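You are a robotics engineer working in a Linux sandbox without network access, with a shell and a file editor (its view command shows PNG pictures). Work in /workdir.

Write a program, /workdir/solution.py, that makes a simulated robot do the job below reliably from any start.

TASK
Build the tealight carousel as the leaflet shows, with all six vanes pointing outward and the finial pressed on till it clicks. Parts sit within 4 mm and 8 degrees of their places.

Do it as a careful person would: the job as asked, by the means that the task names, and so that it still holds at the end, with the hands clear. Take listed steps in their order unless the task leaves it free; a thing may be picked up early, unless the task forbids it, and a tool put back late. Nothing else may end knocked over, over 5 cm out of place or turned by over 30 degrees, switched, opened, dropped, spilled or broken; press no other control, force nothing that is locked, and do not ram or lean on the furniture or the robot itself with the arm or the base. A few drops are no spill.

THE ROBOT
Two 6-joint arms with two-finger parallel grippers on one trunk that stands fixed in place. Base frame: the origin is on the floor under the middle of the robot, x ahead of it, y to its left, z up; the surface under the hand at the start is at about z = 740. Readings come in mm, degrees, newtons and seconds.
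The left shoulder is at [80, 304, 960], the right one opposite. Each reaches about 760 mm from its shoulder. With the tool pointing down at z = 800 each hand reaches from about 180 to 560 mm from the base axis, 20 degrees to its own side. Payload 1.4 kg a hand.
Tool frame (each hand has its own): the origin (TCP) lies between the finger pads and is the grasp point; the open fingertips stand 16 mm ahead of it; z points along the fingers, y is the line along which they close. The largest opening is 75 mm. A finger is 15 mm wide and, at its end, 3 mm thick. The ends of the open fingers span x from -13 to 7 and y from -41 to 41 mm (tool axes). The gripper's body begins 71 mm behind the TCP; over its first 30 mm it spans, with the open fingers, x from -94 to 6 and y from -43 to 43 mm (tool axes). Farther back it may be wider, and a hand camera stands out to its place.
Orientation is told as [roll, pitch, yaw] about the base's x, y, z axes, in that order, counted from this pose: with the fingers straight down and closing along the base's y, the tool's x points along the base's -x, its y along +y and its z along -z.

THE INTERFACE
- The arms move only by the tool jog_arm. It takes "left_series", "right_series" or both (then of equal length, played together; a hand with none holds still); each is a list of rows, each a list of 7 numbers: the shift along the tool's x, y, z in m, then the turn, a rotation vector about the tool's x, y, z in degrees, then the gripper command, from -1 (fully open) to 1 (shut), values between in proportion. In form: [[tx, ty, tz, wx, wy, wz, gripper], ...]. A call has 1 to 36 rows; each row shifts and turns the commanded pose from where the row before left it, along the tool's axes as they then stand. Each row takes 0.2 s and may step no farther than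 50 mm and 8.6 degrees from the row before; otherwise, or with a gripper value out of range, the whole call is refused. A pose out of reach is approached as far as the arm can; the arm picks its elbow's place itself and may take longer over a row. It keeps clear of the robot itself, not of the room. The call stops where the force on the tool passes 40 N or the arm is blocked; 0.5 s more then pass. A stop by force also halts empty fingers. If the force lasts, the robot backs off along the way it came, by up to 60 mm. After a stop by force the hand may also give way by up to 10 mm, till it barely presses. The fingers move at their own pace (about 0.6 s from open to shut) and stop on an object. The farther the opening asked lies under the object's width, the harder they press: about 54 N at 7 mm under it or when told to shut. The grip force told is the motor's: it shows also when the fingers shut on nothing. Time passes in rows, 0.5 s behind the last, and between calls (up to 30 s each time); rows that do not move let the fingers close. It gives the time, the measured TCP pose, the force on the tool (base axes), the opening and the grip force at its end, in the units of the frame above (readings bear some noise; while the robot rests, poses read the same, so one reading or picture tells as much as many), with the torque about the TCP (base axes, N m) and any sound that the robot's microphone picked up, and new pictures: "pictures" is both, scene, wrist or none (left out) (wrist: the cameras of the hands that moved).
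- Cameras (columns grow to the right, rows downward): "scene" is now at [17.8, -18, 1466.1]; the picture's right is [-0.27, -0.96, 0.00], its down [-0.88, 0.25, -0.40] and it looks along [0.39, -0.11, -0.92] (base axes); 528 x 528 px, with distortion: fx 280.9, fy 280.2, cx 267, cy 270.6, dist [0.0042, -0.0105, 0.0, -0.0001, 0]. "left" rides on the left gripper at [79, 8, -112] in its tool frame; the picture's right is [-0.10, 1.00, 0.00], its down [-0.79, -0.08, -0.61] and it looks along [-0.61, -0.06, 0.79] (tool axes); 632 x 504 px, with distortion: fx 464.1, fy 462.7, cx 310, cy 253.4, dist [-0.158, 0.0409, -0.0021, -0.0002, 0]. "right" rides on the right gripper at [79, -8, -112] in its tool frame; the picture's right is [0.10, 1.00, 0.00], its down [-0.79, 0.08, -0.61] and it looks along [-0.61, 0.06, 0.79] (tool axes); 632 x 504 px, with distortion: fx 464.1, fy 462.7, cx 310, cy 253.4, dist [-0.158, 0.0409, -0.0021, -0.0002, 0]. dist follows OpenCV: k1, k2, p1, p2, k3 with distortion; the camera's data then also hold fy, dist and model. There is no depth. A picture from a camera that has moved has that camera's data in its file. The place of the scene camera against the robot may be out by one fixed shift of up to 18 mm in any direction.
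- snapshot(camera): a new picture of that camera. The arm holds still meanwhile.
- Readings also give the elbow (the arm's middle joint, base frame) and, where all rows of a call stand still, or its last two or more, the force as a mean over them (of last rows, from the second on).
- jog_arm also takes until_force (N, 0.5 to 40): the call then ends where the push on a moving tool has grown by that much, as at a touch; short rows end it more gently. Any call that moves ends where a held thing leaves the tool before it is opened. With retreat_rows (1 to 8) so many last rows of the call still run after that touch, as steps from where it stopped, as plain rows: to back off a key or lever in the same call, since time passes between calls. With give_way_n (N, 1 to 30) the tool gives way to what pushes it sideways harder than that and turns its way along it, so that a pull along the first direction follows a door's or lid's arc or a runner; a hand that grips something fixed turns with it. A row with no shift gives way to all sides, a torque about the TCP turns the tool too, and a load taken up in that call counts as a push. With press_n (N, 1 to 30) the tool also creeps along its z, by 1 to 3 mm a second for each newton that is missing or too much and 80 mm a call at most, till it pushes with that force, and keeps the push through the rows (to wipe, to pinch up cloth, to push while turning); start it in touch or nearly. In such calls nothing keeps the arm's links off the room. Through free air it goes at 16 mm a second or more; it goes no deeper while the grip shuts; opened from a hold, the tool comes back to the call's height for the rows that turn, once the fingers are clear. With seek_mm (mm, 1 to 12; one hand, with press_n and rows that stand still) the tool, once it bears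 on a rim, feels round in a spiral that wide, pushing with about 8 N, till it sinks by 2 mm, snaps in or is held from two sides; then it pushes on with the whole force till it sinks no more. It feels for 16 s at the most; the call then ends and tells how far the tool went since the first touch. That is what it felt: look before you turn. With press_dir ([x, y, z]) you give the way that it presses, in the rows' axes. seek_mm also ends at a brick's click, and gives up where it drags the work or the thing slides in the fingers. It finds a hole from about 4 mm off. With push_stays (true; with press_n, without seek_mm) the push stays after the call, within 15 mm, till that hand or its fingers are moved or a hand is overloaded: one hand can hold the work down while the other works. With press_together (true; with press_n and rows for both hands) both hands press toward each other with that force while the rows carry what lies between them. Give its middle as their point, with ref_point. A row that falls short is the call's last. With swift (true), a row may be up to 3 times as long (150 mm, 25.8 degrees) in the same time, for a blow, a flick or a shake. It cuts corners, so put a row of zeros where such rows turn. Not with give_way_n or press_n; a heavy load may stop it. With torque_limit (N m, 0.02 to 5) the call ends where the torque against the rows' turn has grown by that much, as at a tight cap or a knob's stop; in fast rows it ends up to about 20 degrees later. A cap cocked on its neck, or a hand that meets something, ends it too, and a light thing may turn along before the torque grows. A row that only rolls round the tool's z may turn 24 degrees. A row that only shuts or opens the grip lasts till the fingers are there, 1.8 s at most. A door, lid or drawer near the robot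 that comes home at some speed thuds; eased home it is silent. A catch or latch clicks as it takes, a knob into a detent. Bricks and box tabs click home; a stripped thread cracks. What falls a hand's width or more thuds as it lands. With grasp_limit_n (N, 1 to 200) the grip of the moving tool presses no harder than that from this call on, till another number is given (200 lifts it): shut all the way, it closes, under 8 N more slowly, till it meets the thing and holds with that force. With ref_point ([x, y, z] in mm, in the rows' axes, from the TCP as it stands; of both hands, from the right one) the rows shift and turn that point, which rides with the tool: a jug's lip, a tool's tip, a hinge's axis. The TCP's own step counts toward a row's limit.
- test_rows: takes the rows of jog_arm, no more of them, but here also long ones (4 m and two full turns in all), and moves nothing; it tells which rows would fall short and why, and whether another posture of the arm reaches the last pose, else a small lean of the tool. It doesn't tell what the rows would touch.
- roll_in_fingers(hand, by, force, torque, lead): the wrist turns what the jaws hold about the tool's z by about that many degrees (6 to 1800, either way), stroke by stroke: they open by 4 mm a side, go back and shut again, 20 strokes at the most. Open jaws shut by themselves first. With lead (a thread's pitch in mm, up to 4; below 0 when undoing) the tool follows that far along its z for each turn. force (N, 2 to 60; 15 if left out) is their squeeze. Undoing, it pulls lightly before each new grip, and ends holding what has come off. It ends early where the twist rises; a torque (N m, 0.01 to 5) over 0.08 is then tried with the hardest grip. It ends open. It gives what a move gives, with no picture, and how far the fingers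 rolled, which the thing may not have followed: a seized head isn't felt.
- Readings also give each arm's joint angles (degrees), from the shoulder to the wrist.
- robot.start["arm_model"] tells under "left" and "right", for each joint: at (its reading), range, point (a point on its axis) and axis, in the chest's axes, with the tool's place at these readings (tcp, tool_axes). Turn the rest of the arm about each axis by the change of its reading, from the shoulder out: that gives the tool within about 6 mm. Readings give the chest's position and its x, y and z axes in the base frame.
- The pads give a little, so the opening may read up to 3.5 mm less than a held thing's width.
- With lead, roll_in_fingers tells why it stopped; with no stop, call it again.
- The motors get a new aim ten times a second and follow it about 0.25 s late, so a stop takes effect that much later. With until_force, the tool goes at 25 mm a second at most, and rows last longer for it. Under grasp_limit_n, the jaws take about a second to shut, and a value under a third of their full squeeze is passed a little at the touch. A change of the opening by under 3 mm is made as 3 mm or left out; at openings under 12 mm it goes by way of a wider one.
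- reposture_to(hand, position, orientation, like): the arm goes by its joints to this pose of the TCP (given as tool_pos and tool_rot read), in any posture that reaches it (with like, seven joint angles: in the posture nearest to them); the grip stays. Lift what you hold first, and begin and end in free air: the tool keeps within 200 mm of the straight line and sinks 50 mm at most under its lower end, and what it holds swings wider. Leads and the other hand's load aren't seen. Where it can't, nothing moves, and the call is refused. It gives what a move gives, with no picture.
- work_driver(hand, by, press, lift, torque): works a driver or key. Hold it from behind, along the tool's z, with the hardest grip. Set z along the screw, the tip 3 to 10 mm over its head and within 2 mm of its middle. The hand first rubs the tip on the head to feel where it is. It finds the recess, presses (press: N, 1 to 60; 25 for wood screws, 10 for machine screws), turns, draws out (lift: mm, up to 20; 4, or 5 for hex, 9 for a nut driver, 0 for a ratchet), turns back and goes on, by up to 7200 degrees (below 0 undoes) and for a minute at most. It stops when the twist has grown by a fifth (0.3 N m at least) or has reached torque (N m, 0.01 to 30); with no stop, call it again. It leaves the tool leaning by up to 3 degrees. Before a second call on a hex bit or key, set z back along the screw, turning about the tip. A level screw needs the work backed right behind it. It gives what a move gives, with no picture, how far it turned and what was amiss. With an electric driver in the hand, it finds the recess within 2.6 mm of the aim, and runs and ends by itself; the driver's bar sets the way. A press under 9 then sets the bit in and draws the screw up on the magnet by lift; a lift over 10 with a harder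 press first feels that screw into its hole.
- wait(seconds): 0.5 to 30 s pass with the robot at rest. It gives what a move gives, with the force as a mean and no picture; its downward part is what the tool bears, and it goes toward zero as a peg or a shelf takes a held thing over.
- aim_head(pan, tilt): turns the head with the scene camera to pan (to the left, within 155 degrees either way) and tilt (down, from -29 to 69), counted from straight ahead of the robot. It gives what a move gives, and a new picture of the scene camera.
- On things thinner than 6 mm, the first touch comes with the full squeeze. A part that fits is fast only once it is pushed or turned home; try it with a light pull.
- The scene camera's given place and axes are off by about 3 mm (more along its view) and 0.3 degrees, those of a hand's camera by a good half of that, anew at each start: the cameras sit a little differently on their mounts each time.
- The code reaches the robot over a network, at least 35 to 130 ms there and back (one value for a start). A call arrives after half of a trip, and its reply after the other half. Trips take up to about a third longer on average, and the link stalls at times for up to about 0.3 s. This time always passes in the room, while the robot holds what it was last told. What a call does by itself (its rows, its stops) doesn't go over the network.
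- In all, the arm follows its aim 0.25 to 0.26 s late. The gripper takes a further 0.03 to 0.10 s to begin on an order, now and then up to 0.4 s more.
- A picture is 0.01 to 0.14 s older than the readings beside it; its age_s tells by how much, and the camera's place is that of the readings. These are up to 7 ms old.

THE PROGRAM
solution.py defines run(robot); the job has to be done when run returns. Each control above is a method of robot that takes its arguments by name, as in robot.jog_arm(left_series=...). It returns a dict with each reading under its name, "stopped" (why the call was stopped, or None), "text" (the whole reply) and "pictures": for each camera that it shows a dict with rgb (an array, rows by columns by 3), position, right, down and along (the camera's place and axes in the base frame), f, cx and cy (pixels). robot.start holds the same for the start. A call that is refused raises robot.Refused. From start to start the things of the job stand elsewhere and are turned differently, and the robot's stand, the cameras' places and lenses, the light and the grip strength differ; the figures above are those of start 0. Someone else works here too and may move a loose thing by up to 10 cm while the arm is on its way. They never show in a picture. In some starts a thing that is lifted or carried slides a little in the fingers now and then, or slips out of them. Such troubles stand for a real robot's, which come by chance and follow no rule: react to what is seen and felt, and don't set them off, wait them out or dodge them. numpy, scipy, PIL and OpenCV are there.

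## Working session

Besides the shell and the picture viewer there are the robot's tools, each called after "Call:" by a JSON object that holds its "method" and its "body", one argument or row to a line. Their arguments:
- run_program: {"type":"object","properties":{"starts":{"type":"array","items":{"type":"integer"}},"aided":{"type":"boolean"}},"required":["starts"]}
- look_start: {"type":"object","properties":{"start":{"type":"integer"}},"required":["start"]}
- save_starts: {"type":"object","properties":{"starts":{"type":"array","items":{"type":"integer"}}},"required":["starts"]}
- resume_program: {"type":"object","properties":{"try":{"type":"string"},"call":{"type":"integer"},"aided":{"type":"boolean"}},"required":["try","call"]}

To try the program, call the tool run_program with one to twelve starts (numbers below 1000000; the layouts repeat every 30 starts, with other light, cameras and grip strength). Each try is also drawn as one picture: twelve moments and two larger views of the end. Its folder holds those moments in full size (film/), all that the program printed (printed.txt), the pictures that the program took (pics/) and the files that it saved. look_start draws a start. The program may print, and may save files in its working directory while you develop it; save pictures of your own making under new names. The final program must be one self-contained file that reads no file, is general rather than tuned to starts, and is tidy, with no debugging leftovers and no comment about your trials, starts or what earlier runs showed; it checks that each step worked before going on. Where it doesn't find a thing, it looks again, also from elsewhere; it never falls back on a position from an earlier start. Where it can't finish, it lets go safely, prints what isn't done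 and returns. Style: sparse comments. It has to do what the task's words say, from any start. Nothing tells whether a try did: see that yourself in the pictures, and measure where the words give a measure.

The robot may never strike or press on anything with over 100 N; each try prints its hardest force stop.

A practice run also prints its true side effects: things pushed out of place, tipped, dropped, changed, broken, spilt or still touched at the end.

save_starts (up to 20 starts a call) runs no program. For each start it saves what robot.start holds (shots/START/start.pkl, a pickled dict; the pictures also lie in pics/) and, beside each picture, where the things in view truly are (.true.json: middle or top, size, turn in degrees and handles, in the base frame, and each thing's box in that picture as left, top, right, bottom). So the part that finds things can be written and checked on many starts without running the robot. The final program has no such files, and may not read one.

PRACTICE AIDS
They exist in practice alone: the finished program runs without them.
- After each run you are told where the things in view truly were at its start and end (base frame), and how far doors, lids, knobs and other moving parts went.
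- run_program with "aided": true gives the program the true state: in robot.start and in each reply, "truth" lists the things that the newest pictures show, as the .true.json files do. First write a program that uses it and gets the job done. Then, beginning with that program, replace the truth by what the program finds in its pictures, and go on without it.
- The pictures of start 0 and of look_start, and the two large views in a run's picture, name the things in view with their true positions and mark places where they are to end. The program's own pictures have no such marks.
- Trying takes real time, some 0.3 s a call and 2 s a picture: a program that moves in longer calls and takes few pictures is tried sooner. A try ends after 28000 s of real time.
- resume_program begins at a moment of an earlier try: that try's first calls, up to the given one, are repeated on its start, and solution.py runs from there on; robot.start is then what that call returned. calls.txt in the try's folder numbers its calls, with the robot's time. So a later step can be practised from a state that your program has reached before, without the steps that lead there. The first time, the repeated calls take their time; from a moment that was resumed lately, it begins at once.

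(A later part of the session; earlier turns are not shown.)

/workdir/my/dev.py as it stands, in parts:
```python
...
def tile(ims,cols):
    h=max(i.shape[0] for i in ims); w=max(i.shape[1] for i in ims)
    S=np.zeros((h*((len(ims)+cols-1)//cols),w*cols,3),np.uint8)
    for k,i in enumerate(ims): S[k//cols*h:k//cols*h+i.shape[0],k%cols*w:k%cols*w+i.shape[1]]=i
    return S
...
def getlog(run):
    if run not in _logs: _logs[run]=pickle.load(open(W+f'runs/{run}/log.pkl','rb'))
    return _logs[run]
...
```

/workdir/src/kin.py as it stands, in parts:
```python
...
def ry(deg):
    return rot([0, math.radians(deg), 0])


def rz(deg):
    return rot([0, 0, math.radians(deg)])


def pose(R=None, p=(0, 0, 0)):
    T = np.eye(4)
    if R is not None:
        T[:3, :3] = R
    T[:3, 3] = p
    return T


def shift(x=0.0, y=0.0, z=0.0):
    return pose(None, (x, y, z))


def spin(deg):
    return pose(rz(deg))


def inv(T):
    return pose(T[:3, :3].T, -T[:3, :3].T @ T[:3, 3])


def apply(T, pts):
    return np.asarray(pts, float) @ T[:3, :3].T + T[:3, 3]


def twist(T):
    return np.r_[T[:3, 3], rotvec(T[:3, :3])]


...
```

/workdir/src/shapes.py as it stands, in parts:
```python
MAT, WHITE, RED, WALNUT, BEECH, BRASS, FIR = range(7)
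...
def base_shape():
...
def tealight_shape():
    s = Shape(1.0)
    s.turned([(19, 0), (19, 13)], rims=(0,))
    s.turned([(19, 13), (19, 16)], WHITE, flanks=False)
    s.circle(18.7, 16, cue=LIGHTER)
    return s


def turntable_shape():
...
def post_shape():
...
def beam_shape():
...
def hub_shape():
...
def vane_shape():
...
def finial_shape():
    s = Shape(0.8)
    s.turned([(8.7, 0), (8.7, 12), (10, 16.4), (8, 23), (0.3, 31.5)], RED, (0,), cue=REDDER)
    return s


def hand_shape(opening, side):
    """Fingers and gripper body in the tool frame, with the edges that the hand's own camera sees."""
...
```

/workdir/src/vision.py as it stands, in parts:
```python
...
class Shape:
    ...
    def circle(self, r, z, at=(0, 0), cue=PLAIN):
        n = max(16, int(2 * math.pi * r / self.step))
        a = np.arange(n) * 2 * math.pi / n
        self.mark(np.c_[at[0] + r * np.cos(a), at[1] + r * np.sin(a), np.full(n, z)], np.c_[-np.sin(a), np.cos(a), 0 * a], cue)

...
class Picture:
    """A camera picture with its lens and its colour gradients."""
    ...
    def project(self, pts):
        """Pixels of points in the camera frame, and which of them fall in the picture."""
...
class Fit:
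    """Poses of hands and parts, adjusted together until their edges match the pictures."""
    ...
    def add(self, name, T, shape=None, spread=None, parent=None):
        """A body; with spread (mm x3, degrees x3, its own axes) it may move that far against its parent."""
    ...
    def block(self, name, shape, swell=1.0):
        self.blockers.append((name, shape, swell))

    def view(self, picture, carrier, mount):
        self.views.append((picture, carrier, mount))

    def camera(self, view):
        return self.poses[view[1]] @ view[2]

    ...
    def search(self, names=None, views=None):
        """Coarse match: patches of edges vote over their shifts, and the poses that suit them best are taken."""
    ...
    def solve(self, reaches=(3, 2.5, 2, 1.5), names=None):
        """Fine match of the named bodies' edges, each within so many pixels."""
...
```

Call:
{"method": "run_program", "body": {
  "starts": [30,31,34,35,39,42,43,49,50,52,54,58],
  "aided": true
}}

```text
start 30: the program ran to its end; ended at 17 s after 10 calls; force stops 0; side effects: none; picture: runs/007_start30/film.png
truly, at the start (base frame, mm): carousel base middle [479.0, -201.0, 763.0], turned -87.0 degrees; tree turntable middle [482.0, 129.0, 871.0], turned -87.0 degrees; tealight middle [330.0, -44.0, 757.0], turned -87.0 degrees; tealight middle [327.0, 28.0, 757.0], turned -87.0 degrees; tealight middle [402.0, -40.0, 757.0], turned -87.0 degrees; tealight middle [399.0, 32.0, 757.0], turned -87.0 degrees; turned post middle [328.0, 101.0, 836.0], turned -87.0 degrees; turned post middle [325.0, 161.0, 836.0], turned -87.0 degrees; top beam middle [617.0, -454.0, 765.0], turned -87.0 degrees; spoked hub middle [519.0, -4.0, 767.0], turned -77.0 degrees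; fan vane middle [374.0, -387.0, 769.0], turned 3.0 degrees; fan vane middle [379.0, -467.0, 769.0], turned 3.0 degrees; fan vane middle [383.0, -547.0, 769.0], turned 3.0 degrees; fan vane middle [499.0, -380.0, 769.0], turned 3.0 degrees; fan vane middle [503.0, -460.0, 769.0], turned 3.0 degrees; fan vane middle [508.0, -540.0, 769.0], turned 3.0 degrees
truly, at the end (base frame, mm): carousel base middle [479.0, -201.0, 763.0], turned -87.0 degrees; tree turntable middle [482.0, 129.0, 871.0], turned -87.0 degrees; tealight middle [330.0, -44.0, 757.0], turned -87.0 degrees; tealight middle [327.0, 28.0, 757.0], turned -87.0 degrees; tealight middle [402.0, -40.0, 757.0], turned -87.0 degrees; tealight middle [399.0, 32.0, 757.0], turned -87.0 degrees; turned post middle [328.0, 101.0, 836.0], turned -87.0 degrees; turned post middle [325.0, 161.0, 836.0], turned -87.0 degrees; top beam middle [617.0, -454.0, 765.0], turned -87.0 degrees; spoked hub middle [519.0, -4.0, 767.0], turned -77.0 degrees; fan vane middle [374.0, -387.0, 769.0], turned 3.0 degrees; fan vane middle [379.0, -467.0, 769.0], turned 3.0 degrees; fan vane middle [383.0, -547.0, 769.0], turned 3.0 degrees; fan vane middle [499.0, -380.0, 769.0], turned 3.0 degrees; fan vane middle [503.0, -460.0, 769.0], turned 3.0 degrees; fan vane middle [508.0, -540.0, 769.0], turned 3.0 degrees

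start 31: the program ran to its end; ended at 17 s after 10 calls; force stops 0; side effects: none; picture: runs/007_start31/film.png
truly, at the start (base frame, mm): carousel base middle [466.0, -201.0, 763.0], turned -91.0 degrees; tree turntable middle [491.0, 128.0, 871.0], turned -91.0 degrees; tealight middle [329.0, -34.0, 757.0], turned -91.0 degrees; tealight middle [330.0, 38.0, 757.0], turned -91.0 degrees; tealight middle [401.0, -35.0, 757.0], turned -91.0 degrees; tealight middle [402.0, 37.0, 757.0], turned -91.0 degrees; turned post middle [336.0, 111.0, 836.0], turned -91.0 degrees; turned post middle [337.0, 171.0, 836.0], turned -91.0 degrees; top beam middle [586.0, -463.0, 765.0], turned -91.0 degrees; spoked hub middle [519.0, -7.0, 767.0], turned -81.0 degrees; fan vane middle [349.0, -379.0, 769.0], turned -1.0 degrees; fan vane middle [348.0, -459.0, 769.0], turned -1.0 degrees; fan vane middle [346.0, -539.0, 769.0], turned -1.0 degrees; fan vane middle [474.0, -381.0, 769.0], turned -1.0 degrees; fan vane middle [473.0, -461.0, 769.0], turned -1.0 degrees; fan vane middle [471.0, -541.0, 769.0], turned -1.0 degrees
truly, at the end (base frame, mm): carousel base middle [466.0, -201.0, 763.0], turned -91.0 degrees; tree turntable middle [491.0, 128.0, 871.0], turned -91.0 degrees; tealight middle [329.0, -34.0, 757.0], turned -91.0 degrees; tealight middle [330.0, 38.0, 757.0], turned -91.0 degrees; tealight middle [401.0, -35.0, 757.0], turned -91.0 degrees; tealight middle [402.0, 37.0, 757.0], turned -91.0 degrees; turned post middle [336.0, 111.0, 836.0], turned -91.0 degrees; turned post middle [337.0, 171.0, 836.0], turned -91.0 degrees; top beam middle [586.0, -463.0, 765.0], turned -91.0 degrees; spoked hub middle [519.0, -7.0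, 767.0], turned -81.0 degrees; fan vane middle [349.0, -379.0, 769.0], turned -1.0 degrees; fan vane middle [348.0, -459.0, 769.0], turned -1.0 degrees; fan vane middle [346.0, -539.0, 769.0], turned -1.0 degrees; fan vane middle [474.0, -381.0, 769.0], turned -1.0 degrees; fan vane middle [473.0, -461.0, 769.0], turned -1.0 degrees; fan vane middle [471.0, -541.0, 769.0], turned -1.0 degrees

start 34: the program ran to its end; ended at 17 s after 10 calls; force stops 0; side effects: none; picture: runs/007_start34/film.png
truly, at the start (base frame, mm): carousel base middle [464.0, -127.0, 763.0], turned -89.0 degrees; tree turntable middle [480.0, 204.0, 871.0], turned -89.0 degrees; tealight middle [322.0, 37.0, 757.0], turned -89.0 degrees; tealight middle [321.0, 109.0, 757.0], turned -89.0 degrees; tealight middle [394.0, 38.0, 757.0], turned -89.0 degrees; tealight middle [393.0, 110.0, 757.0], turned -89.0 degrees; turned post middle [325.0, 182.0, 836.0], turned -89.0 degrees; turned post middle [324.0, 242.0, 836.0], turned -89.0 degrees; top beam middle [592.0, -385.0, 765.0], turned -89.0 degrees; spoked hub middle [511.0, 69.0, 767.0], turned -79.0 degrees; fan vane middle [353.0, -308.0, 769.0], turned 1.0 degrees; fan vane middle [354.0, -388.0, 769.0], turned 1.0 degrees; fan vane middle [355.0, -468.0, 769.0], turned 1.0 degrees; fan vane middle [478.0, -306.0, 769.0], turned 1.0 degrees; fan vane middle [479.0, -386.0, 769.0], turned 1.0 degrees; fan vane middle [480.0, -466.0, 769.0], turned 1.0 degrees
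truly, at the end (base frame, mm): carousel base middle [464.0, -127.0, 763.0], turned -89.0 degrees; tree turntable middle [480.0, 204.0, 871.0], turned -89.0 degrees; tealight middle [322.0, 37.0, 757.0], turned -89.0 degrees; tealight middle [321.0, 109.0, 757.0], turned -89.0 degrees; tealight middle [394.0, 38.0, 757.0], turned -89.0 degrees; tealight middle [393.0, 110.0, 757.0], turned -89.0 degrees; turned post middle [325.0, 182.0, 836.0], turned -89.0 degrees; turned post middle [324.0, 242.0, 836.0], turned -89.0 degrees; top beam middle [592.0, -385.0, 765.0], turned -89.0 degrees; spoked hub middle [511.0, 69.0, 767.0], turned -79.0 degrees; fan vane middle [353.0, -308.0, 769.0], turned 1.0 degrees; fan vane middle [354.0, -388.0, 769.0], turned 1.0 degrees; fan vane middle [355.0, -468.0, 769.0], turned 1.0 degrees; fan vane middle [478.0, -306.0, 769.0], turned 1.0 degrees; fan vane middle [479.0, -386.0, 769.0], turned 1.0 degrees; fan vane middle [480.0, -466.0, 769.0], turned 1.0 degrees

start 35: the program ran to its end; ended at 16 s after 10 calls; force stops 0; side effects: none; picture: runs/007_start35/film.png
truly, at the start (base frame, mm): carousel base middle [463.0, -201.0, 763.0], turned -90.0 degrees; tree turntable middle [485.0, 129.0, 871.0], turned -90.0 degrees; tealight middle [324.0, -36.0, 757.0], turned -90.0 degrees; tealight middle [324.0, 36.0, 757.0], turned -90.0 degrees; tealight middle [396.0, -36.0, 757.0], turned -90.0 degrees; tealight middle [396.0, 36.0, 757.0], turned -90.0 degrees; turned post middle [330.0, 109.0, 836.0], turned -90.0 degrees; turned post middle [330.0, 169.0, 836.0], turned -90.0 degrees; top beam middle [587.0, -462.0, 765.0], turned -90.0 degrees; spoked hub middle [514.0, -7.0, 767.0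], turned -80.0 degrees; fan vane middle [349.0, -381.0, 769.0], turned 0.0 degrees; fan vane middle [348.0, -461.0, 769.0], turned 0.0 degrees; fan vane middle [348.0, -541.0, 769.0], turned 0.0 degrees; fan vane middle [474.0, -381.0, 769.0], turned 0.0 degrees; fan vane middle [473.0, -461.0, 769.0], turned 0.0 degrees; fan vane middle [473.0, -541.0, 769.0], turned 0.0 degrees
truly, at the end (base frame, mm): carousel base middle [463.0, -201.0, 763.0], turned -90.0 degrees; tree turntable middle [485.0, 129.0, 871.0], turned -90.0 degrees; tealight middle [324.0, -36.0, 757.0], turned -90.0 degrees; tealight middle [324.0, 36.0, 757.0], turned -90.0 degrees; tealight middle [396.0, -36.0, 757.0], turned -90.0 degrees; tealight middle [396.0, 36.0, 757.0], turned -90.0 degrees; turned post middle [330.0, 109.0, 836.0], turned -90.0 degrees; turned post middle [330.0, 169.0, 836.0], turned -90.0 degrees; top beam middle [587.0, -462.0, 765.0], turned -90.0 degrees; spoked hub middle [514.0, -7.0, 767.0], turned -80.0 degrees; fan vane middle [349.0, -381.0, 769.0], turned 0.0 degrees; fan vane middle [348.0, -461.0, 769.0], turned 0.0 degrees; fan vane middle [348.0, -541.0, 769.0], turned 0.0 degrees; fan vane middle [474.0, -381.0, 769.0], turned 0.0 degrees; fan vane middle [473.0, -461.0, 769.0], turned 0.0 degrees; fan vane middle [473.0, -541.0, 769.0], turned 0.0 degrees

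start 39: the program ran to its end; ended at 17 s after 10 calls; force stops 0; side effects: none; picture: runs/007_start39/film.png
truly, at the start (base frame, mm): carousel base middle [517.0, -186.0, 763.0], turned -89.0 degrees; tree turntable middle [533.0, 144.0, 871.0], turned -89.0 degrees; tealight middle [375.0, -23.0, 757.0], turned -89.0 degrees; tealight middle [374.0, 49.0, 757.0], turned -89.0 degrees; tealight middle [447.0, -22.0, 757.0], turned -89.0 degrees; tealight middle [446.0, 50.0, 757.0], turned -89.0 degrees; turned post middle [379.0, 122.0, 836.0], turned -89.0 degrees; turned post middle [378.0, 182.0, 836.0], turned -89.0 degrees; top beam middle [645.0, -445.0, 765.0], turned -89.0 degrees; spoked hub middle [565.0, 9.0, 767.0], turned -79.0 degrees; fan vane middle [405.0, -368.0, 769.0], turned 1.0 degrees; fan vane middle [406.0, -448.0, 769.0], turned 1.0 degrees; fan vane middle [407.0, -528.0, 769.0], turned 1.0 degrees; fan vane middle [530.0, -366.0, 769.0], turned 1.0 degrees; fan vane middle [531.0, -446.0, 769.0], turned 1.0 degrees; fan vane middle [532.0, -526.0, 769.0], turned 1.0 degrees
truly, at the end (base frame, mm): carousel base middle [517.0, -186.0, 763.0], turned -89.0 degrees; tree turntable middle [533.0, 144.0, 871.0], turned -89.0 degrees; tealight middle [375.0, -23.0, 757.0], turned -89.0 degrees; tealight middle [374.0, 49.0, 757.0], turned -89.0 degrees; tealight middle [447.0, -22.0, 757.0], turned -89.0 degrees; tealight middle [446.0, 50.0, 757.0], turned -89.0 degrees; turned post middle [379.0, 122.0, 836.0], turned -89.0 degrees; turned post middle [378.0, 182.0, 836.0], turned -89.0 degrees; top beam middle [645.0, -445.0, 765.0], turned -89.0 degrees; spoked hub middle [565.0, 9.0, 767.0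], turned -79.0 degrees; fan vane middle [405.0, -368.0, 769.0], turned 1.0 degrees; fan vane middle [406.0, -448.0, 769.0], turned 1.0 degrees; fan vane middle [407.0, -528.0, 769.0], turned 1.0 degrees; fan vane middle [530.0, -366.0, 769.0], turned 1.0 degrees; fan vane middle [531.0, -446.0, 769.0], turned 1.0 degrees; fan vane middle [532.0, -526.0, 769.0], turned 1.0 degrees

start 42: the program ran to its end; ended at 17 s after 10 calls; force stops 0; side effects: none; picture: runs/007_start42/film.png
truly, at the start (base frame, mm): carousel base middle [461.0, -165.0, 763.0], turned -91.0 degrees; tree turntable middle [485.0, 165.0, 871.0], turned -91.0 degrees; tealight middle [323.0, 2.0, 757.0], turned -91.0 degrees; tealight middle [324.0, 74.0, 757.0], turned -91.0 degrees; tealight middle [395.0, 1.0, 757.0], turned -91.0 degrees; tealight middle [396.0, 73.0, 757.0], turned -91.0 degrees; turned post middle [330.0, 147.0, 836.0], turned -91.0 degrees; turned post middle [331.0, 207.0, 836.0], turned -91.0 degrees; top beam middle [583.0, -426.0, 765.0], turned -91.0 degrees; spoked hub middle [514.0, 30.0, 767.0], turned -81.0 degrees; fan vane middle [346.0, -343.0, 769.0], turned -1.0 degrees; fan vane middle [345.0, -423.0, 769.0], turned -1.0 degrees; fan vane middle [344.0, -503.0, 769.0], turned -1.0 degrees; fan vane middle [471.0, -345.0, 769.0], turned -1.0 degrees; fan vane middle [470.0, -425.0, 769.0], turned -1.0 degrees; fan vane middle [469.0, -505.0, 769.0], turned -1.0 degrees
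truly, at the end (base frame, mm): carousel base middle [461.0, -165.0, 763.0], turned -91.0 degrees; tree turntable middle [485.0, 165.0, 871.0], turned -91.0 degrees; tealight middle [323.0, 2.0, 757.0], turned -91.0 degrees; tealight middle [324.0, 74.0, 757.0], turned -91.0 degrees; tealight middle [395.0, 1.0, 757.0], turned -91.0 degrees; tealight middle [396.0, 73.0, 757.0], turned -91.0 degrees; turned post middle [330.0, 147.0, 836.0], turned -91.0 degrees; turned post middle [331.0, 207.0, 836.0], turned -91.0 degrees; top beam middle [583.0, -426.0, 765.0], turned -91.0 degrees; spoked hub middle [514.0, 30.0, 767.0], turned -81.0 degrees; fan vane middle [346.0, -343.0, 769.0], turned -1.0 degrees; fan vane middle [345.0, -423.0, 769.0], turned -1.0 degrees; fan vane middle [344.0, -503.0, 769.0], turned -1.0 degrees; fan vane middle [471.0, -345.0, 769.0], turned -1.0 degrees; fan vane middle [470.0, -425.0, 769.0], turned -1.0 degrees; fan vane middle [469.0, -505.0, 769.0], turned -1.0 degrees

start 43: the program ran to its end; ended at 16 s after 10 calls; force stops 0; side effects: none; picture: runs/007_start43/film.png
truly, at the start (base frame, mm): carousel base middle [513.0, -204.0, 763.0], turned -90.0 degrees; tree turntable middle [535.0, 126.0, 871.0], turned -90.0 degrees; tealight middle [374.0, -38.0, 757.0], turned -90.0 degrees; tealight middle [374.0, 34.0, 757.0], turned -90.0 degrees; tealight middle [446.0, -39.0, 757.0], turned -90.0 degrees; tealight middle [446.0, 33.0, 757.0], turned -90.0 degrees; turned post middle [380.0, 106.0, 836.0], turned -90.0 degrees; turned post middle [380.0, 166.0, 836.0], turned -90.0 degrees; top beam middle [637.0, -465.0, 765.0], turned -90.0 degrees; spoked hub middle [564.0, -9.0, 767.0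], turned -80.0 degrees; fan vane middle [399.0, -384.0, 769.0], turned 0.0 degrees; fan vane middle [399.0, -464.0, 769.0], turned 0.0 degrees; fan vane middle [398.0, -544.0, 769.0], turned 0.0 degrees; fan vane middle [524.0, -384.0, 769.0], turned 0.0 degrees; fan vane middle [524.0, -464.0, 769.0], turned 0.0 degrees; fan vane middle [523.0, -544.0, 769.0], turned 0.0 degrees
truly, at the end (base frame, mm): carousel base middle [513.0, -204.0, 763.0], turned -90.0 degrees; tree turntable middle [535.0, 126.0, 871.0], turned -90.0 degrees; tealight middle [374.0, -38.0, 757.0], turned -90.0 degrees; tealight middle [374.0, 34.0, 757.0], turned -90.0 degrees; tealight middle [446.0, -39.0, 757.0], turned -90.0 degrees; tealight middle [446.0, 33.0, 757.0], turned -90.0 degrees; turned post middle [380.0, 106.0, 836.0], turned -90.0 degrees; turned post middle [380.0, 166.0, 836.0], turned -90.0 degrees; top beam middle [637.0, -465.0, 765.0], turned -90.0 degrees; spoked hub middle [564.0, -9.0, 767.0], turned -80.0 degrees; fan vane middle [399.0, -384.0, 769.0], turned 0.0 degrees; fan vane middle [399.0, -464.0, 769.0], turned 0.0 degrees; fan vane middle [398.0, -544.0, 769.0], turned 0.0 degrees; fan vane middle [524.0, -384.0, 769.0], turned 0.0 degrees; fan vane middle [524.0, -464.0, 769.0], turned 0.0 degrees; fan vane middle [523.0, -544.0, 769.0], turned 0.0 degrees

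start 49: the program ran to its end; ended at 19 s after 10 calls; force stops 0; side effects: none; picture: runs/007_start49/film.png
truly, at the start (base frame, mm): carousel base middle [470.0, -43.0, 763.0], turned -89.0 degrees; tree turntable middle [484.0, 288.0, 871.0], turned -89.0 degrees; tealight middle [327.0, 120.0, 757.0], turned -89.0 degrees; tealight middle [326.0, 192.0, 757.0], turned -89.0 degrees; tealight middle [399.0, 121.0, 757.0], turned -89.0 degrees; tealight middle [398.0, 193.0, 757.0], turned -89.0 degrees; turned post middle [329.0, 265.0, 836.0], turned -89.0 degrees; turned post middle [328.0, 325.0, 836.0], turned -89.0 degrees; top beam middle [600.0, -300.0, 765.0], turned -89.0 degrees; spoked hub middle [516.0, 153.0, 767.0], turned -79.0 degrees; fan vane middle [360.0, -225.0, 769.0], turned 1.0 degrees; fan vane middle [361.0, -305.0, 769.0], turned 1.0 degrees; fan vane middle [363.0, -385.0, 769.0], turned 1.0 degrees; fan vane middle [485.0, -223.0, 769.0], turned 1.0 degrees; fan vane middle [486.0, -303.0, 769.0], turned 1.0 degrees; fan vane middle [488.0, -382.0, 769.0], turned 1.0 degrees
truly, at the end (base frame, mm): carousel base middle [470.0, -43.0, 763.0], turned -89.0 degrees; tree turntable middle [484.0, 288.0, 871.0], turned -89.0 degrees; tealight middle [327.0, 120.0, 757.0], turned -89.0 degrees; tealight middle [326.0, 192.0, 757.0], turned -89.0 degrees; tealight middle [399.0, 121.0, 757.0], turned -89.0 degrees; tealight middle [398.0, 193.0, 757.0], turned -89.0 degrees; turned post middle [329.0, 265.0, 836.0], turned -89.0 degrees; turned post middle [328.0, 325.0, 836.0], turned -89.0 degrees; top beam middle [600.0, -300.0, 765.0], turned -89.0 degrees; spoked hub middle [516.0, 153.0,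 767.0], turned -79.0 degrees; fan vane middle [360.0, -225.0, 769.0], turned 1.0 degrees; fan vane middle [361.0, -305.0, 769.0], turned 1.0 degrees; fan vane middle [363.0, -385.0, 769.0], turned 1.0 degrees; fan vane middle [485.0, -223.0, 769.0], turned 1.0 degrees; fan vane middle [486.0, -303.0, 769.0], turned 1.0 degrees; fan vane middle [488.0, -382.0, 769.0], turned 1.0 degrees

start 50: the program ran to its end; ended at 17 s after 10 calls; force stops 0; side effects: none; picture: runs/007_start50/film.png
truly, at the start (base frame, mm): carousel base middle [411.0, -176.0, 763.0], turned -90.0 degrees; tree turntable middle [431.0, 154.0, 871.0], turned -90.0 degrees; tealight middle [271.0, -12.0, 757.0], turned -90.0 degrees; tealight middle [271.0, 60.0, 757.0], turned -90.0 degrees; tealight middle [343.0, -12.0, 757.0], turned -90.0 degrees; tealight middle [343.0, 60.0, 757.0], turned -90.0 degrees; turned post middle [276.0, 133.0, 836.0], turned -90.0 degrees; turned post middle [276.0, 193.0, 836.0], turned -90.0 degrees; top beam middle [537.0, -436.0, 765.0], turned -90.0 degrees; spoked hub middle [461.0, 19.0, 767.0], turned -80.0 degrees; fan vane middle [298.0, -357.0, 769.0], turned 0.0 degrees; fan vane middle [298.0, -437.0, 769.0], turned 0.0 degrees; fan vane middle [299.0, -517.0, 769.0], turned 0.0 degrees; fan vane middle [423.0, -356.0, 769.0], turned 0.0 degrees; fan vane middle [423.0, -436.0, 769.0], turned 0.0 degrees; fan vane middle [424.0, -516.0, 769.0], turned 0.0 degrees
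truly, at the end (base frame, mm): carousel base middle [411.0, -176.0, 763.0], turned -90.0 degrees; tree turntable middle [431.0, 154.0, 871.0], turned -90.0 degrees; tealight middle [271.0, -12.0, 757.0], turned -90.0 degrees; tealight middle [271.0, 60.0, 757.0], turned -90.0 degrees; tealight middle [343.0, -12.0, 757.0], turned -90.0 degrees; tealight middle [343.0, 60.0, 757.0], turned -90.0 degrees; turned post middle [276.0, 133.0, 836.0], turned -90.0 degrees; turned post middle [276.0, 193.0, 836.0], turned -90.0 degrees; top beam middle [537.0, -436.0, 765.0], turned -90.0 degrees; spoked hub middle [461.0, 19.0, 767.0], turned -80.0 degrees; fan vane middle [298.0, -357.0, 769.0], turned 0.0 degrees; fan vane middle [298.0, -437.0, 769.0], turned 0.0 degrees; fan vane middle [299.0, -517.0, 769.0], turned 0.0 degrees; fan vane middle [423.0, -356.0, 769.0], turned 0.0 degrees; fan vane middle [423.0, -436.0, 769.0], turned 0.0 degrees; fan vane middle [424.0, -516.0, 769.0], turned 0.0 degrees

start 52: the program ran to its end; ended at 18 s after 10 calls; force stops 0; side effects: none; picture: runs/007_start52/film.png
truly, at the start (base frame, mm): carousel base middle [516.0, -165.0, 763.0], turned -90.0 degrees; tree turntable middle [533.0, 165.0, 871.0], turned -90.0 degrees; tealight middle [375.0, -1.0, 757.0], turned -90.0 degrees; tealight middle [374.0, 71.0, 757.0], turned -90.0 degrees; tealight middle [447.0, -1.0, 757.0], turned -90.0 degrees; tealight middle [446.0, 71.0, 757.0], turned -90.0 degrees; turned post middle [378.0, 144.0, 836.0], turned -90.0 degrees; turned post middle [378.0, 204.0, 836.0], turned -90.0 degrees; top beam middle [643.0, -424.0, 765.0], turned -90.0 degrees; spoked hub middle [564.0, 30.0, 767.0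], turned -80.0 degrees; fan vane middle [404.0, -346.0, 769.0], turned 0.0 degrees; fan vane middle [405.0, -426.0, 769.0], turned 0.0 degrees; fan vane middle [405.0, -506.0, 769.0], turned 0.0 degrees; fan vane middle [529.0, -345.0, 769.0], turned 0.0 degrees; fan vane middle [530.0, -425.0, 769.0], turned 0.0 degrees; fan vane middle [530.0, -505.0, 769.0], turned 0.0 degrees
truly, at the end (base frame, mm): carousel base middle [516.0, -165.0, 763.0], turned -90.0 degrees; tree turntable middle [533.0, 165.0, 871.0], turned -90.0 degrees; tealight middle [375.0, -1.0, 757.0], turned -90.0 degrees; tealight middle [374.0, 71.0, 757.0], turned -90.0 degrees; tealight middle [447.0, -1.0, 757.0], turned -90.0 degrees; tealight middle [446.0, 71.0, 757.0], turned -90.0 degrees; turned post middle [378.0, 144.0, 836.0], turned -90.0 degrees; turned post middle [378.0, 204.0, 836.0], turned -90.0 degrees; top beam middle [643.0, -424.0, 765.0], turned -90.0 degrees; spoked hub middle [564.0, 30.0, 767.0], turned -80.0 degrees; fan vane middle [404.0, -346.0, 769.0], turned 0.0 degrees; fan vane middle [405.0, -426.0, 769.0], turned 0.0 degrees; fan vane middle [405.0, -506.0, 769.0], turned 0.0 degrees; fan vane middle [529.0, -345.0, 769.0], turned 0.0 degrees; fan vane middle [530.0, -425.0, 769.0], turned 0.0 degrees; fan vane middle [530.0, -505.0, 769.0], turned 0.0 degrees

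start 54: the program ran to its end; ended at 17 s after 10 calls; force stops 0; side effects: none; picture: runs/007_start54/film.png
truly, at the start (base frame, mm): carousel base middle [517.0, -179.0, 763.0], turned -90.0 degrees; tree turntable middle [537.0, 151.0, 871.0], turned -90.0 degrees; tealight middle [377.0, -13.0, 757.0], turned -90.0 degrees; tealight middle [377.0, 59.0, 757.0], turned -90.0 degrees; tealight middle [449.0, -13.0, 757.0], turned -90.0 degrees; tealight middle [449.0, 59.0, 757.0], turned -90.0 degrees; turned post middle [382.0, 132.0, 836.0], turned -90.0 degrees; turned post middle [382.0, 192.0, 836.0], turned -90.0 degrees; top beam middle [642.0, -439.0, 765.0], turned -90.0 degrees; spoked hub middle [567.0, 16.0, 767.0], turned -80.0 degrees; fan vane middle [403.0, -358.0, 769.0], turned 0.0 degrees; fan vane middle [403.0, -438.0, 769.0], turned 0.0 degrees; fan vane middle [403.0, -518.0, 769.0], turned 0.0 degrees; fan vane middle [528.0, -359.0, 769.0], turned 0.0 degrees; fan vane middle [528.0, -439.0, 769.0], turned 0.0 degrees; fan vane middle [528.0, -519.0, 769.0], turned 0.0 degrees
truly, at the end (base frame, mm): carousel base middle [517.0, -179.0, 763.0], turned -90.0 degrees; tree turntable middle [537.0, 151.0, 871.0], turned -90.0 degrees; tealight middle [377.0, -13.0, 757.0], turned -90.0 degrees; tealight middle [377.0, 59.0, 757.0], turned -90.0 degrees; tealight middle [449.0, -13.0, 757.0], turned -90.0 degrees; tealight middle [449.0, 59.0, 757.0], turned -90.0 degrees; turned post middle [382.0, 132.0, 836.0], turned -90.0 degrees; turned post middle [382.0, 192.0, 836.0], turned -90.0 degrees; top beam middle [642.0, -439.0, 765.0], turned -90.0 degrees; spoked hub middle [567.0, 16.0, 767.0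], turned -80.0 degrees; fan vane middle [403.0, -358.0, 769.0], turned 0.0 degrees; fan vane middle [403.0, -438.0, 769.0], turned 0.0 degrees; fan vane middle [403.0, -518.0, 769.0], turned 0.0 degrees; fan vane middle [528.0, -359.0, 769.0], turned 0.0 degrees; finial middle [637.0, 91.0, 764.0], turned -90.0 degrees; blue t-shirt middle [510.0, 422.0, 777.0], its own corners (two of the hem, then the upper outer ends) [[492.0, 380.0, 748.0], [497.0, 446.0, 747.0], [493.0, 513.0, 747.0], [554.0, 367.0, 747.0]], the middle of its top edge [521.0, 461.0, 782.0], 20% lying open

start 58: the program ran to its end; ended at 16 s after 10 calls; force stops 0; side effects: none; picture: runs/007_start58/film.png
truly, at the start (base frame, mm): carousel base middle [467.0, -171.0, 763.0], turned -90.0 degrees; tree turntable middle [488.0, 159.0, 871.0], turned -90.0 degrees; tealight middle [328.0, -5.0, 757.0], turned -90.0 degrees; tealight middle [328.0, 67.0, 757.0], turned -90.0 degrees; tealight middle [400.0, -5.0, 757.0], turned -90.0 degrees; tealight middle [400.0, 67.0, 757.0], turned -90.0 degrees; turned post middle [333.0, 140.0, 836.0], turned -90.0 degrees; turned post middle [334.0, 200.0, 836.0], turned -90.0 degrees; top beam middle [590.0, -431.0, 765.0], turned -90.0 degrees; spoked hub middle [518.0, 24.0, 767.0], turned -80.0 degrees; fan vane middle [352.0, -350.0, 769.0], turned 0.0 degrees; fan vane middle [352.0, -430.0, 769.0], turned 0.0 degrees; fan vane middle [352.0, -510.0, 769.0], turned 0.0 degrees; fan vane middle [477.0, -351.0, 769.0], turned 0.0 degrees; fan vane middle [477.0, -431.0, 769.0], turned 0.0 degrees; fan vane middle [477.0, -511.0, 769.0], turned 0.0 degrees
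truly, at the end (base frame, mm): carousel base middle [467.0, -171.0, 763.0], turned -90.0 degrees; tree turntable middle [488.0, 159.0, 871.0], turned -90.0 degrees; tealight middle [328.0, -5.0, 757.0], turned -90.0 degrees; tealight middle [328.0, 67.0, 757.0], turned -90.0 degrees; tealight middle [400.0, -5.0, 757.0], turned -90.0 degrees; tealight middle [400.0, 67.0, 757.0], turned -90.0 degrees; turned post middle [333.0, 140.0, 836.0], turned -90.0 degrees; turned post middle [334.0, 200.0, 836.0], turned -90.0 degrees; top beam middle [590.0, -431.0, 765.0], turned -90.0 degrees; spoked hub middle [518.0, 24.0, 767.0], turned -80.0 degrees; fan vane middle [352.0, -350.0, 769.0], turned 0.0 degrees; fan vane middle [477.0, -351.0, 769.0], turned 0.0 degrees; fan vane middle [477.0, -431.0, 769.0], turned 0.0 degrees; fan vane middle [477.0, -511.0, 769.0], turned 0.0 degrees; finial middle [588.0, 99.0, 764.0], turned -90.0 degrees; blue t-shirt middle [460.0, 422.0, 777.0], its own corners (two of the hem, then the upper outer ends) [[443.0, 380.0, 748.0], [447.0, 446.0, 747.0], [443.0, 513.0, 747.0], [504.0, 367.0, 747.0]], the middle of its top edge [471.0, 461.0, 782.0], 20% lying open
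```

```bash
cd /workdir; cat runs/007_start30/out.txt | cut -c1-200; cat runs/007_start49/out.txt | head -7;  python3 - <<'E'
exec(open('my/dev.py').read())
ims=[]
for s in (30,39,49,50):
    for side,read,mount,o,d in getlog(f'007_start{s}'):
        ims.append(cv2.resize(d['rgb'][::-1,::-1,::-1],None,fx=0.6,fy=0.6,interpolation=cv2.INTER_AREA))
cv2.imwrite('my/a.png',tile(ims,5))
E
```

```text
right True
right -35 5.727280311618486 [ 0.19 -0.57  0.09 -0.02  0.1   0.09] [-0.3   0.89  1.8 ] None False
right 0 5.727280311618486 [-0.09  0.72 -0.38 -0.04 -0.59 -0.99] [ 2.2  0.6 -1.4] None False
right 35 5.727280311618486 [-0.38 -0.55  0.1  -0.15 -0.4  -0.18] [ 0.1  -0.59  1.6 ] None False
left True
left -45 5.738729168935635 [ 0.15 -0.42 -0.29  0.51  0.4   0.05] [-1.37  0.67  3.  ] None False
left -10 5.738729168935635 [-0.18  1.1  -0.27 -0.73 -0.4  -0.98] [ 4.87 -1.19 -3.8 ] None False
taken ['stopped', 'text', 'taken', 'truth', 'pictures']
right True
right -35 5.725299334520045 [ 0.46 -0.48 -0.19  0.17  0.4   0.06] [0.1  0.89 2.6 ] None False
right 0 5.725299334520045 [-0.3   0.7  -0.27  0.08 -0.29 -0.9 ] [ 1.3 -1.1 -1.6] None False
right 35 5.725299334520045 [-0.48 -0.53  0.07 -0.04 -0.6  -0.28] [-0.2  -0.69  1.7 ] None False
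left True
left -45 5.71238156232431 [ 0.24 -0.86  0.14 -0.18  0.9  -0.06] [-1.57 -0.83  2.6 ] None False
left -10 5.71238156232431 [-0.42  1.01 -0.12  0.21 -0.39 -0.42] [ 0.27 -0.99 -3.2 ] None False
```

View /workdir/my/a.png

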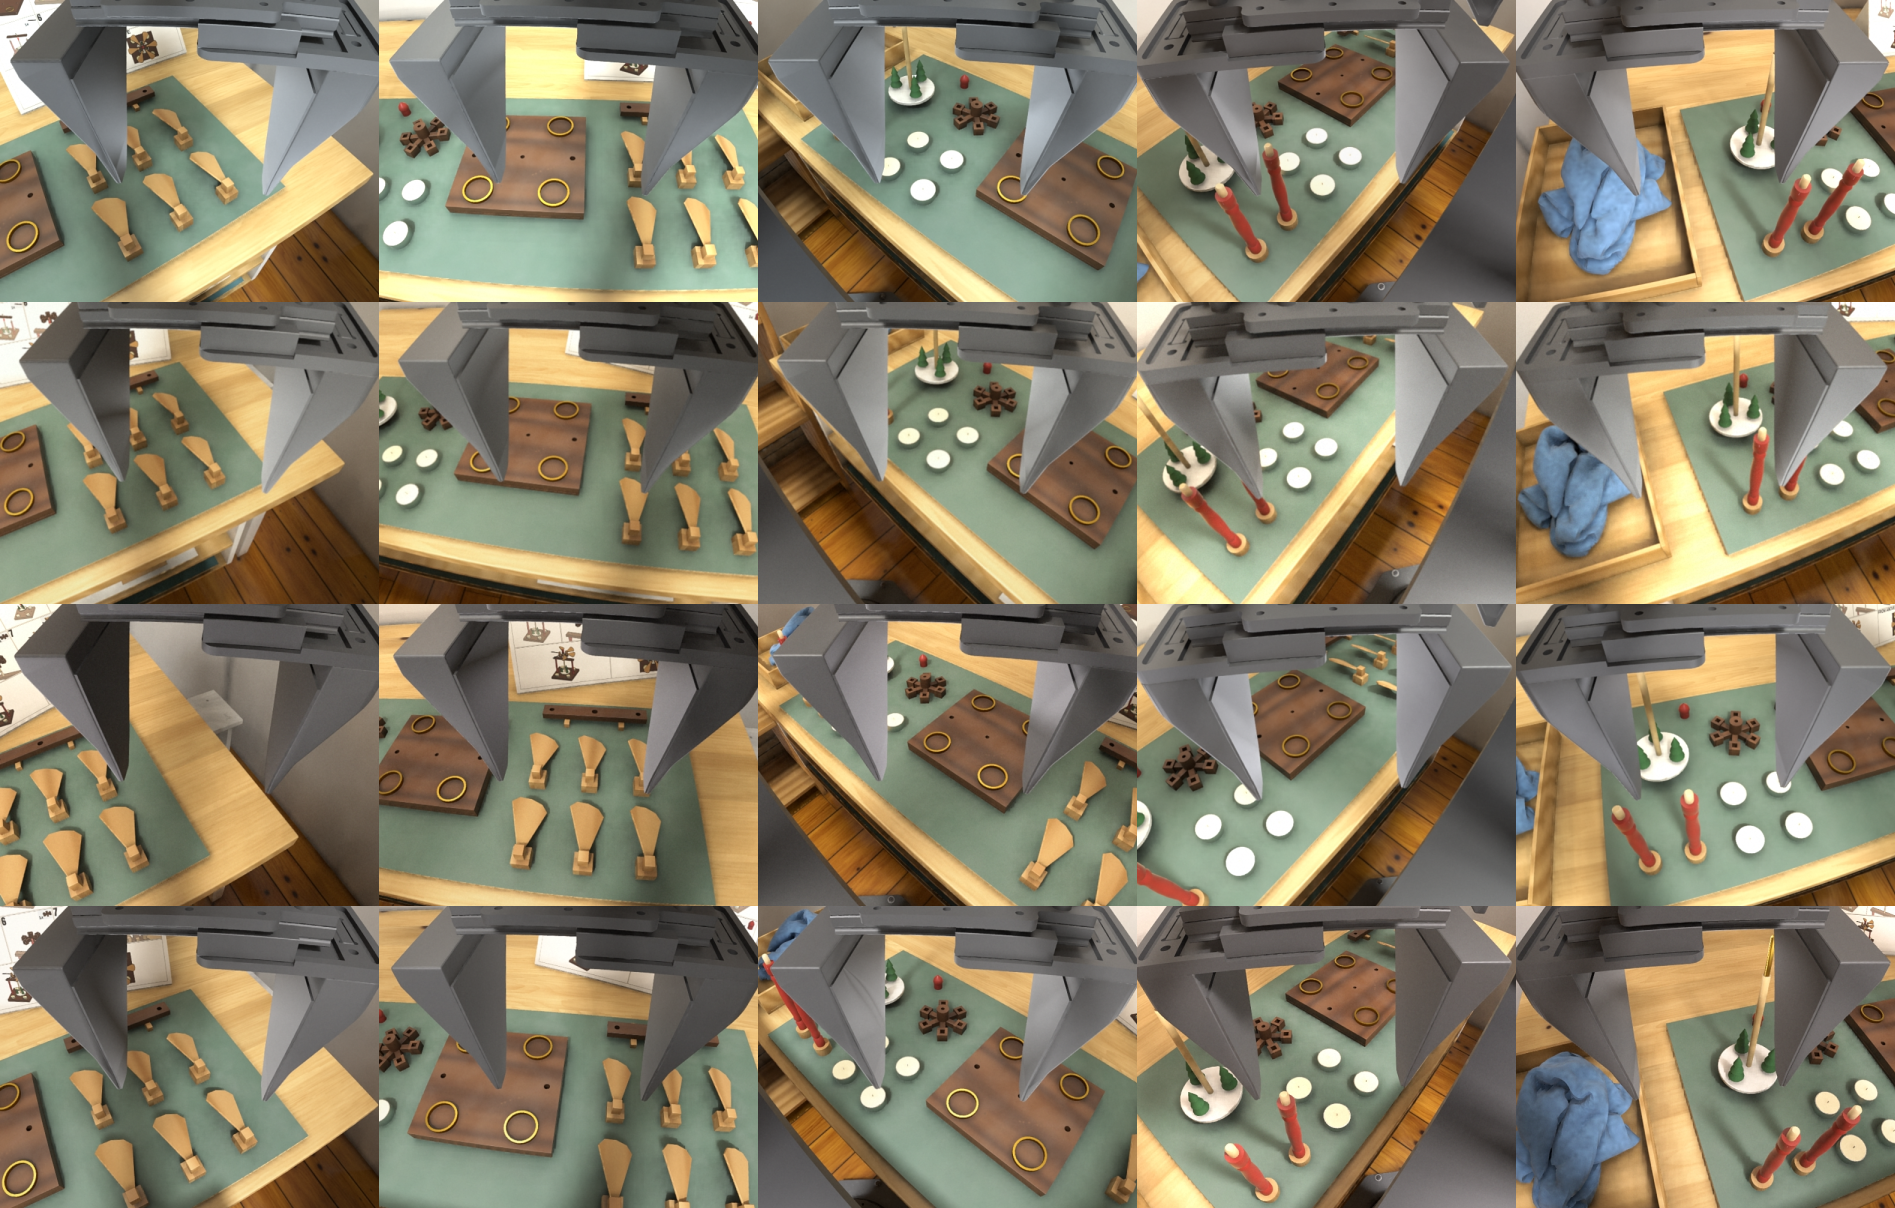

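```bash
cd /workdir && cat > my/colours.py <<'E'
exec(open('/workdir/my/dev.py').read())
S=dict(base=base_shape(),tl=tealight_shape(),tt=turntable_shape(),post=post_shape(),beam=beam_shape(),hub=hub_shape(),vane=vane_shape(),fin=finial_shape())
def truth(s):
    for f in glob.glob(W+f'shots/{s%30}/pics/*.true.json'):
        for t in json.load(open(f))['things']:
            if t['name']=='carousel base': M=pose(rz(t['yaw']+90),t['centre'][:2]+[749])
    L=[('base',M)]+[('tl',M@shift(x,y)) for x in (-140,-68) for y in (165,237)]+[('post',M@shift(-135,y,3)) for y in (310,370)]
    L+=[('tt',M@shift(20,330,3)),('hub',M@shift(50,195)@spin(40)),('fin',M@shift(120,270)),('beam',M@shift(125,-260,10))]
    return L+[('vane',M@pose(ry(2.6),(x,y,18))) for x in (-150,-25) for y in (-180,-260,-340)]
if __name__=='__main__':
  import time
  data={k:[] for k in range(7)}; errs=[]
  for s in (30,31,34,35,39,42,43,49,50,52,54,58):
    L=truth(s); row=[]
    for side,read,mount,o,d in getlog(f'007_start{s}'):
        pic=Picture(d); f=Fit(); t0=time.time()
        for k,(n,T) in enumerate(L): f.add(k,T,S[n])
        f.add('h',read,None,(5,5,5,3,3,3)); f.block('h',hand_shape(o,side),1.5); f.view(pic,'h',mount)
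        f.search().solve()
        e=twist(inv(read)@f.poses['h'])*[1,1,1,57.3,57.3,57.3]; errs.append(e)
        hits=sum(a for a,b in f.scores.values()); tot=sum(b for a,b in f.scores.values())
        row.append(f'{hits/tot:.2f} {np.linalg.norm(e[:3]):.0f}mm {np.linalg.norm(e[3:]):.1f}d')
        cam=f.camera(f.views[0]); px={k:[] for k in range(7)}
        lg=np.log(pic.soft+8); g=lg[...,1]
        green=(g-lg[...,0]>0.08)&(g-lg[...,2]>-0.02); mat=np.median(lg[green],0)
        lab=np.full(g.shape,255,np.uint8); items=[]
        for n,T in L:
            for c,p in zip(S[n].corners,S[n].paints):
                P=apply(inv(cam)@T,c); uv,ok=pic.project(P)
                if ok.all(): items.append((np.linalg.norm(P.mean(0))+(100 if n=='base' and p==WALNUT else 0),uv,254 if p is None else p))
        for _,uv,p in sorted(items,key=lambda t:-t[0]): cv2.fillConvexPoly(lab,cv2.convexHull(np.round(uv).astype(np.int32)),p)
        for c in hand_shape(o,side).corners[:5]:
            uv,_=pic.project(apply(inv(mount),c)); cv2.fillConvexPoly(lab,cv2.convexHull(np.round(uv).astype(np.int32)),254)
        lab[(lab==255)&green]=0
        for k in range(7):
            m=cv2.erode((lab==k).astype(np.uint8),np.ones((3,3)))>0
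            v=lg[m]-mat
            if len(v): data[k].append(v[np.random.default_rng(0).integers(len(v),size=min(300,len(v)))])
    print(s,' | '.join(row),f'{time.time()-t0:.2f}s',np.exp(mat).round())
  im=np.zeros((700,1400,3),np.uint8); cols=[(0,160,0),(255,255,255),(0,0,255),(40,70,140),(120,190,240),(0,255,255),(255,128,0)]
  for k in range(7):
    v=np.vstack(data[k]); F=np.c_[v[:,0]-v[:,1],v[:,2]-v[:,1],v[:,1]]
    print(k,len(F),'med',np.median(F,0),'p5',np.percentile(F,5,0),'p95',np.percentile(F,95,0))
    for u,b,w in F[::max(1,len(F)//2500)]:
        cv2.circle(im,(int(150+u*300),int(150-b*350)),1,cols[k],-1); cv2.circle(im,(int(850+u*300),int(300-w*200)),1,cols[k],-1)
  cv2.imwrite(W+'my/a.png',im)
E
python3 my/colours.py
```

```text
30 0.89 3mm 1.8d | 0.91 1mm 2.0d | 0.94 4mm 1.6d | 0.91 5mm 2.6d | 0.89 3mm 2.6d 0.67s [141. 157. 134.]
31 0.88 5mm 3.0d | 0.90 2mm 3.1d | 0.91 4mm 3.3d | 0.92 13mm 5.4d | 0.89 4mm 5.6d 0.63s [72. 89. 54.]
34 0.88 10mm 3.3d | 0.94 3mm 3.6d | 0.94 6mm 3.5d | 0.91 4mm 1.4d | 0.89 5mm 1.6d 0.82s [115. 132. 116.]
35 0.90 6mm 3.5d | 0.91 1mm 3.2d | 0.94 7mm 2.7d | 0.92 7mm 2.1d | 0.90 5mm 3.0d 0.66s [137. 156. 135.]
39 0.86 3mm 3.6d | 0.83 4mm 3.2d | 0.91 3mm 3.3d | 0.89 5mm 4.8d | 0.88 4mm 4.5d 0.57s [151. 168. 141.]
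42 0.88 9mm 4.2d | 0.92 2mm 4.1d | 0.93 10mm 4.0d | 0.92 2mm 2.7d | 0.86 2mm 2.2d 0.74s [109. 121. 101.]
43 0.86 3mm 3.0d | 0.83 3mm 2.5d | 0.90 6mm 2.9d | 0.92 2mm 2.0d | 0.91 4mm 1.3d 0.57s [116. 130. 111.]
49 0.88 3mm 3.2d | 0.94 1mm 2.7d | 0.94 6mm 2.1d | 0.89 2mm 2.0d | 0.90 3mm 1.7d 1.08s [142. 162. 138.]
50 0.92 7mm 1.9d | 0.94 2mm 2.3d | 0.93 5mm 2.5d | 0.92 4mm 1.0d | 0.91 2mm 1.3d 0.87s [127. 140. 121.]
52 0.81 3mm 2.8d | 0.86 2mm 2.9d | 0.90 6mm 2.6d | 0.90 3mm 2.0d | 0.91 3mm 2.7d 0.61s [115. 134. 117.]
54 0.83 5mm 3.4d | 0.85 2mm 3.6d | 0.88 3mm 3.7d | 0.92 8mm 4.0d | 0.89 4mm 3.7d 0.55s [107. 117.  96.]
58 0.86 6mm 2.0d | 0.91 2mm 2.0d | 0.92 3mm 1.9d | 0.92 4mm 0.9d | 0.89 5mm 1.3d 0.70s [111. 130. 114.]
0 17415 med [0.   0.   0.02] p5 [-0.02 -0.03 -0.32] p95 [0.03 0.03 0.19]
1 13500 med [0.14 0.06 0.54] p5 [ 0.1  -0.04  0.08] p95 [0.2  0.17 0.72]
2 11073 med [ 0.94 -0.06 -0.77] p5 [ 0.59 -0.18 -1.3 ] p95 [ 1.08  0.14 -0.28]
3 16209 med [ 0.42 -0.11 -0.54] p5 [ 0.29 -0.22 -1.4 ] p95 [ 0.51 -0.03 -0.23]
4 13432 med [ 0.37 -0.28  0.04] p5 [ 0.26 -0.35 -0.4 ] p95 [ 0.46 -0.06  0.36]
5 15707 med [ 0.49 -0.78 -0.63] p5 [ 0.27 -1.23 -1.41] p95 [ 0.7  -0.43  0.27]
6 9612 med [-0.19 -0.29 -0.36] p5 [-0.27 -0.36 -0.85] p95 [ 0.09 -0.02 -0.04]
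```

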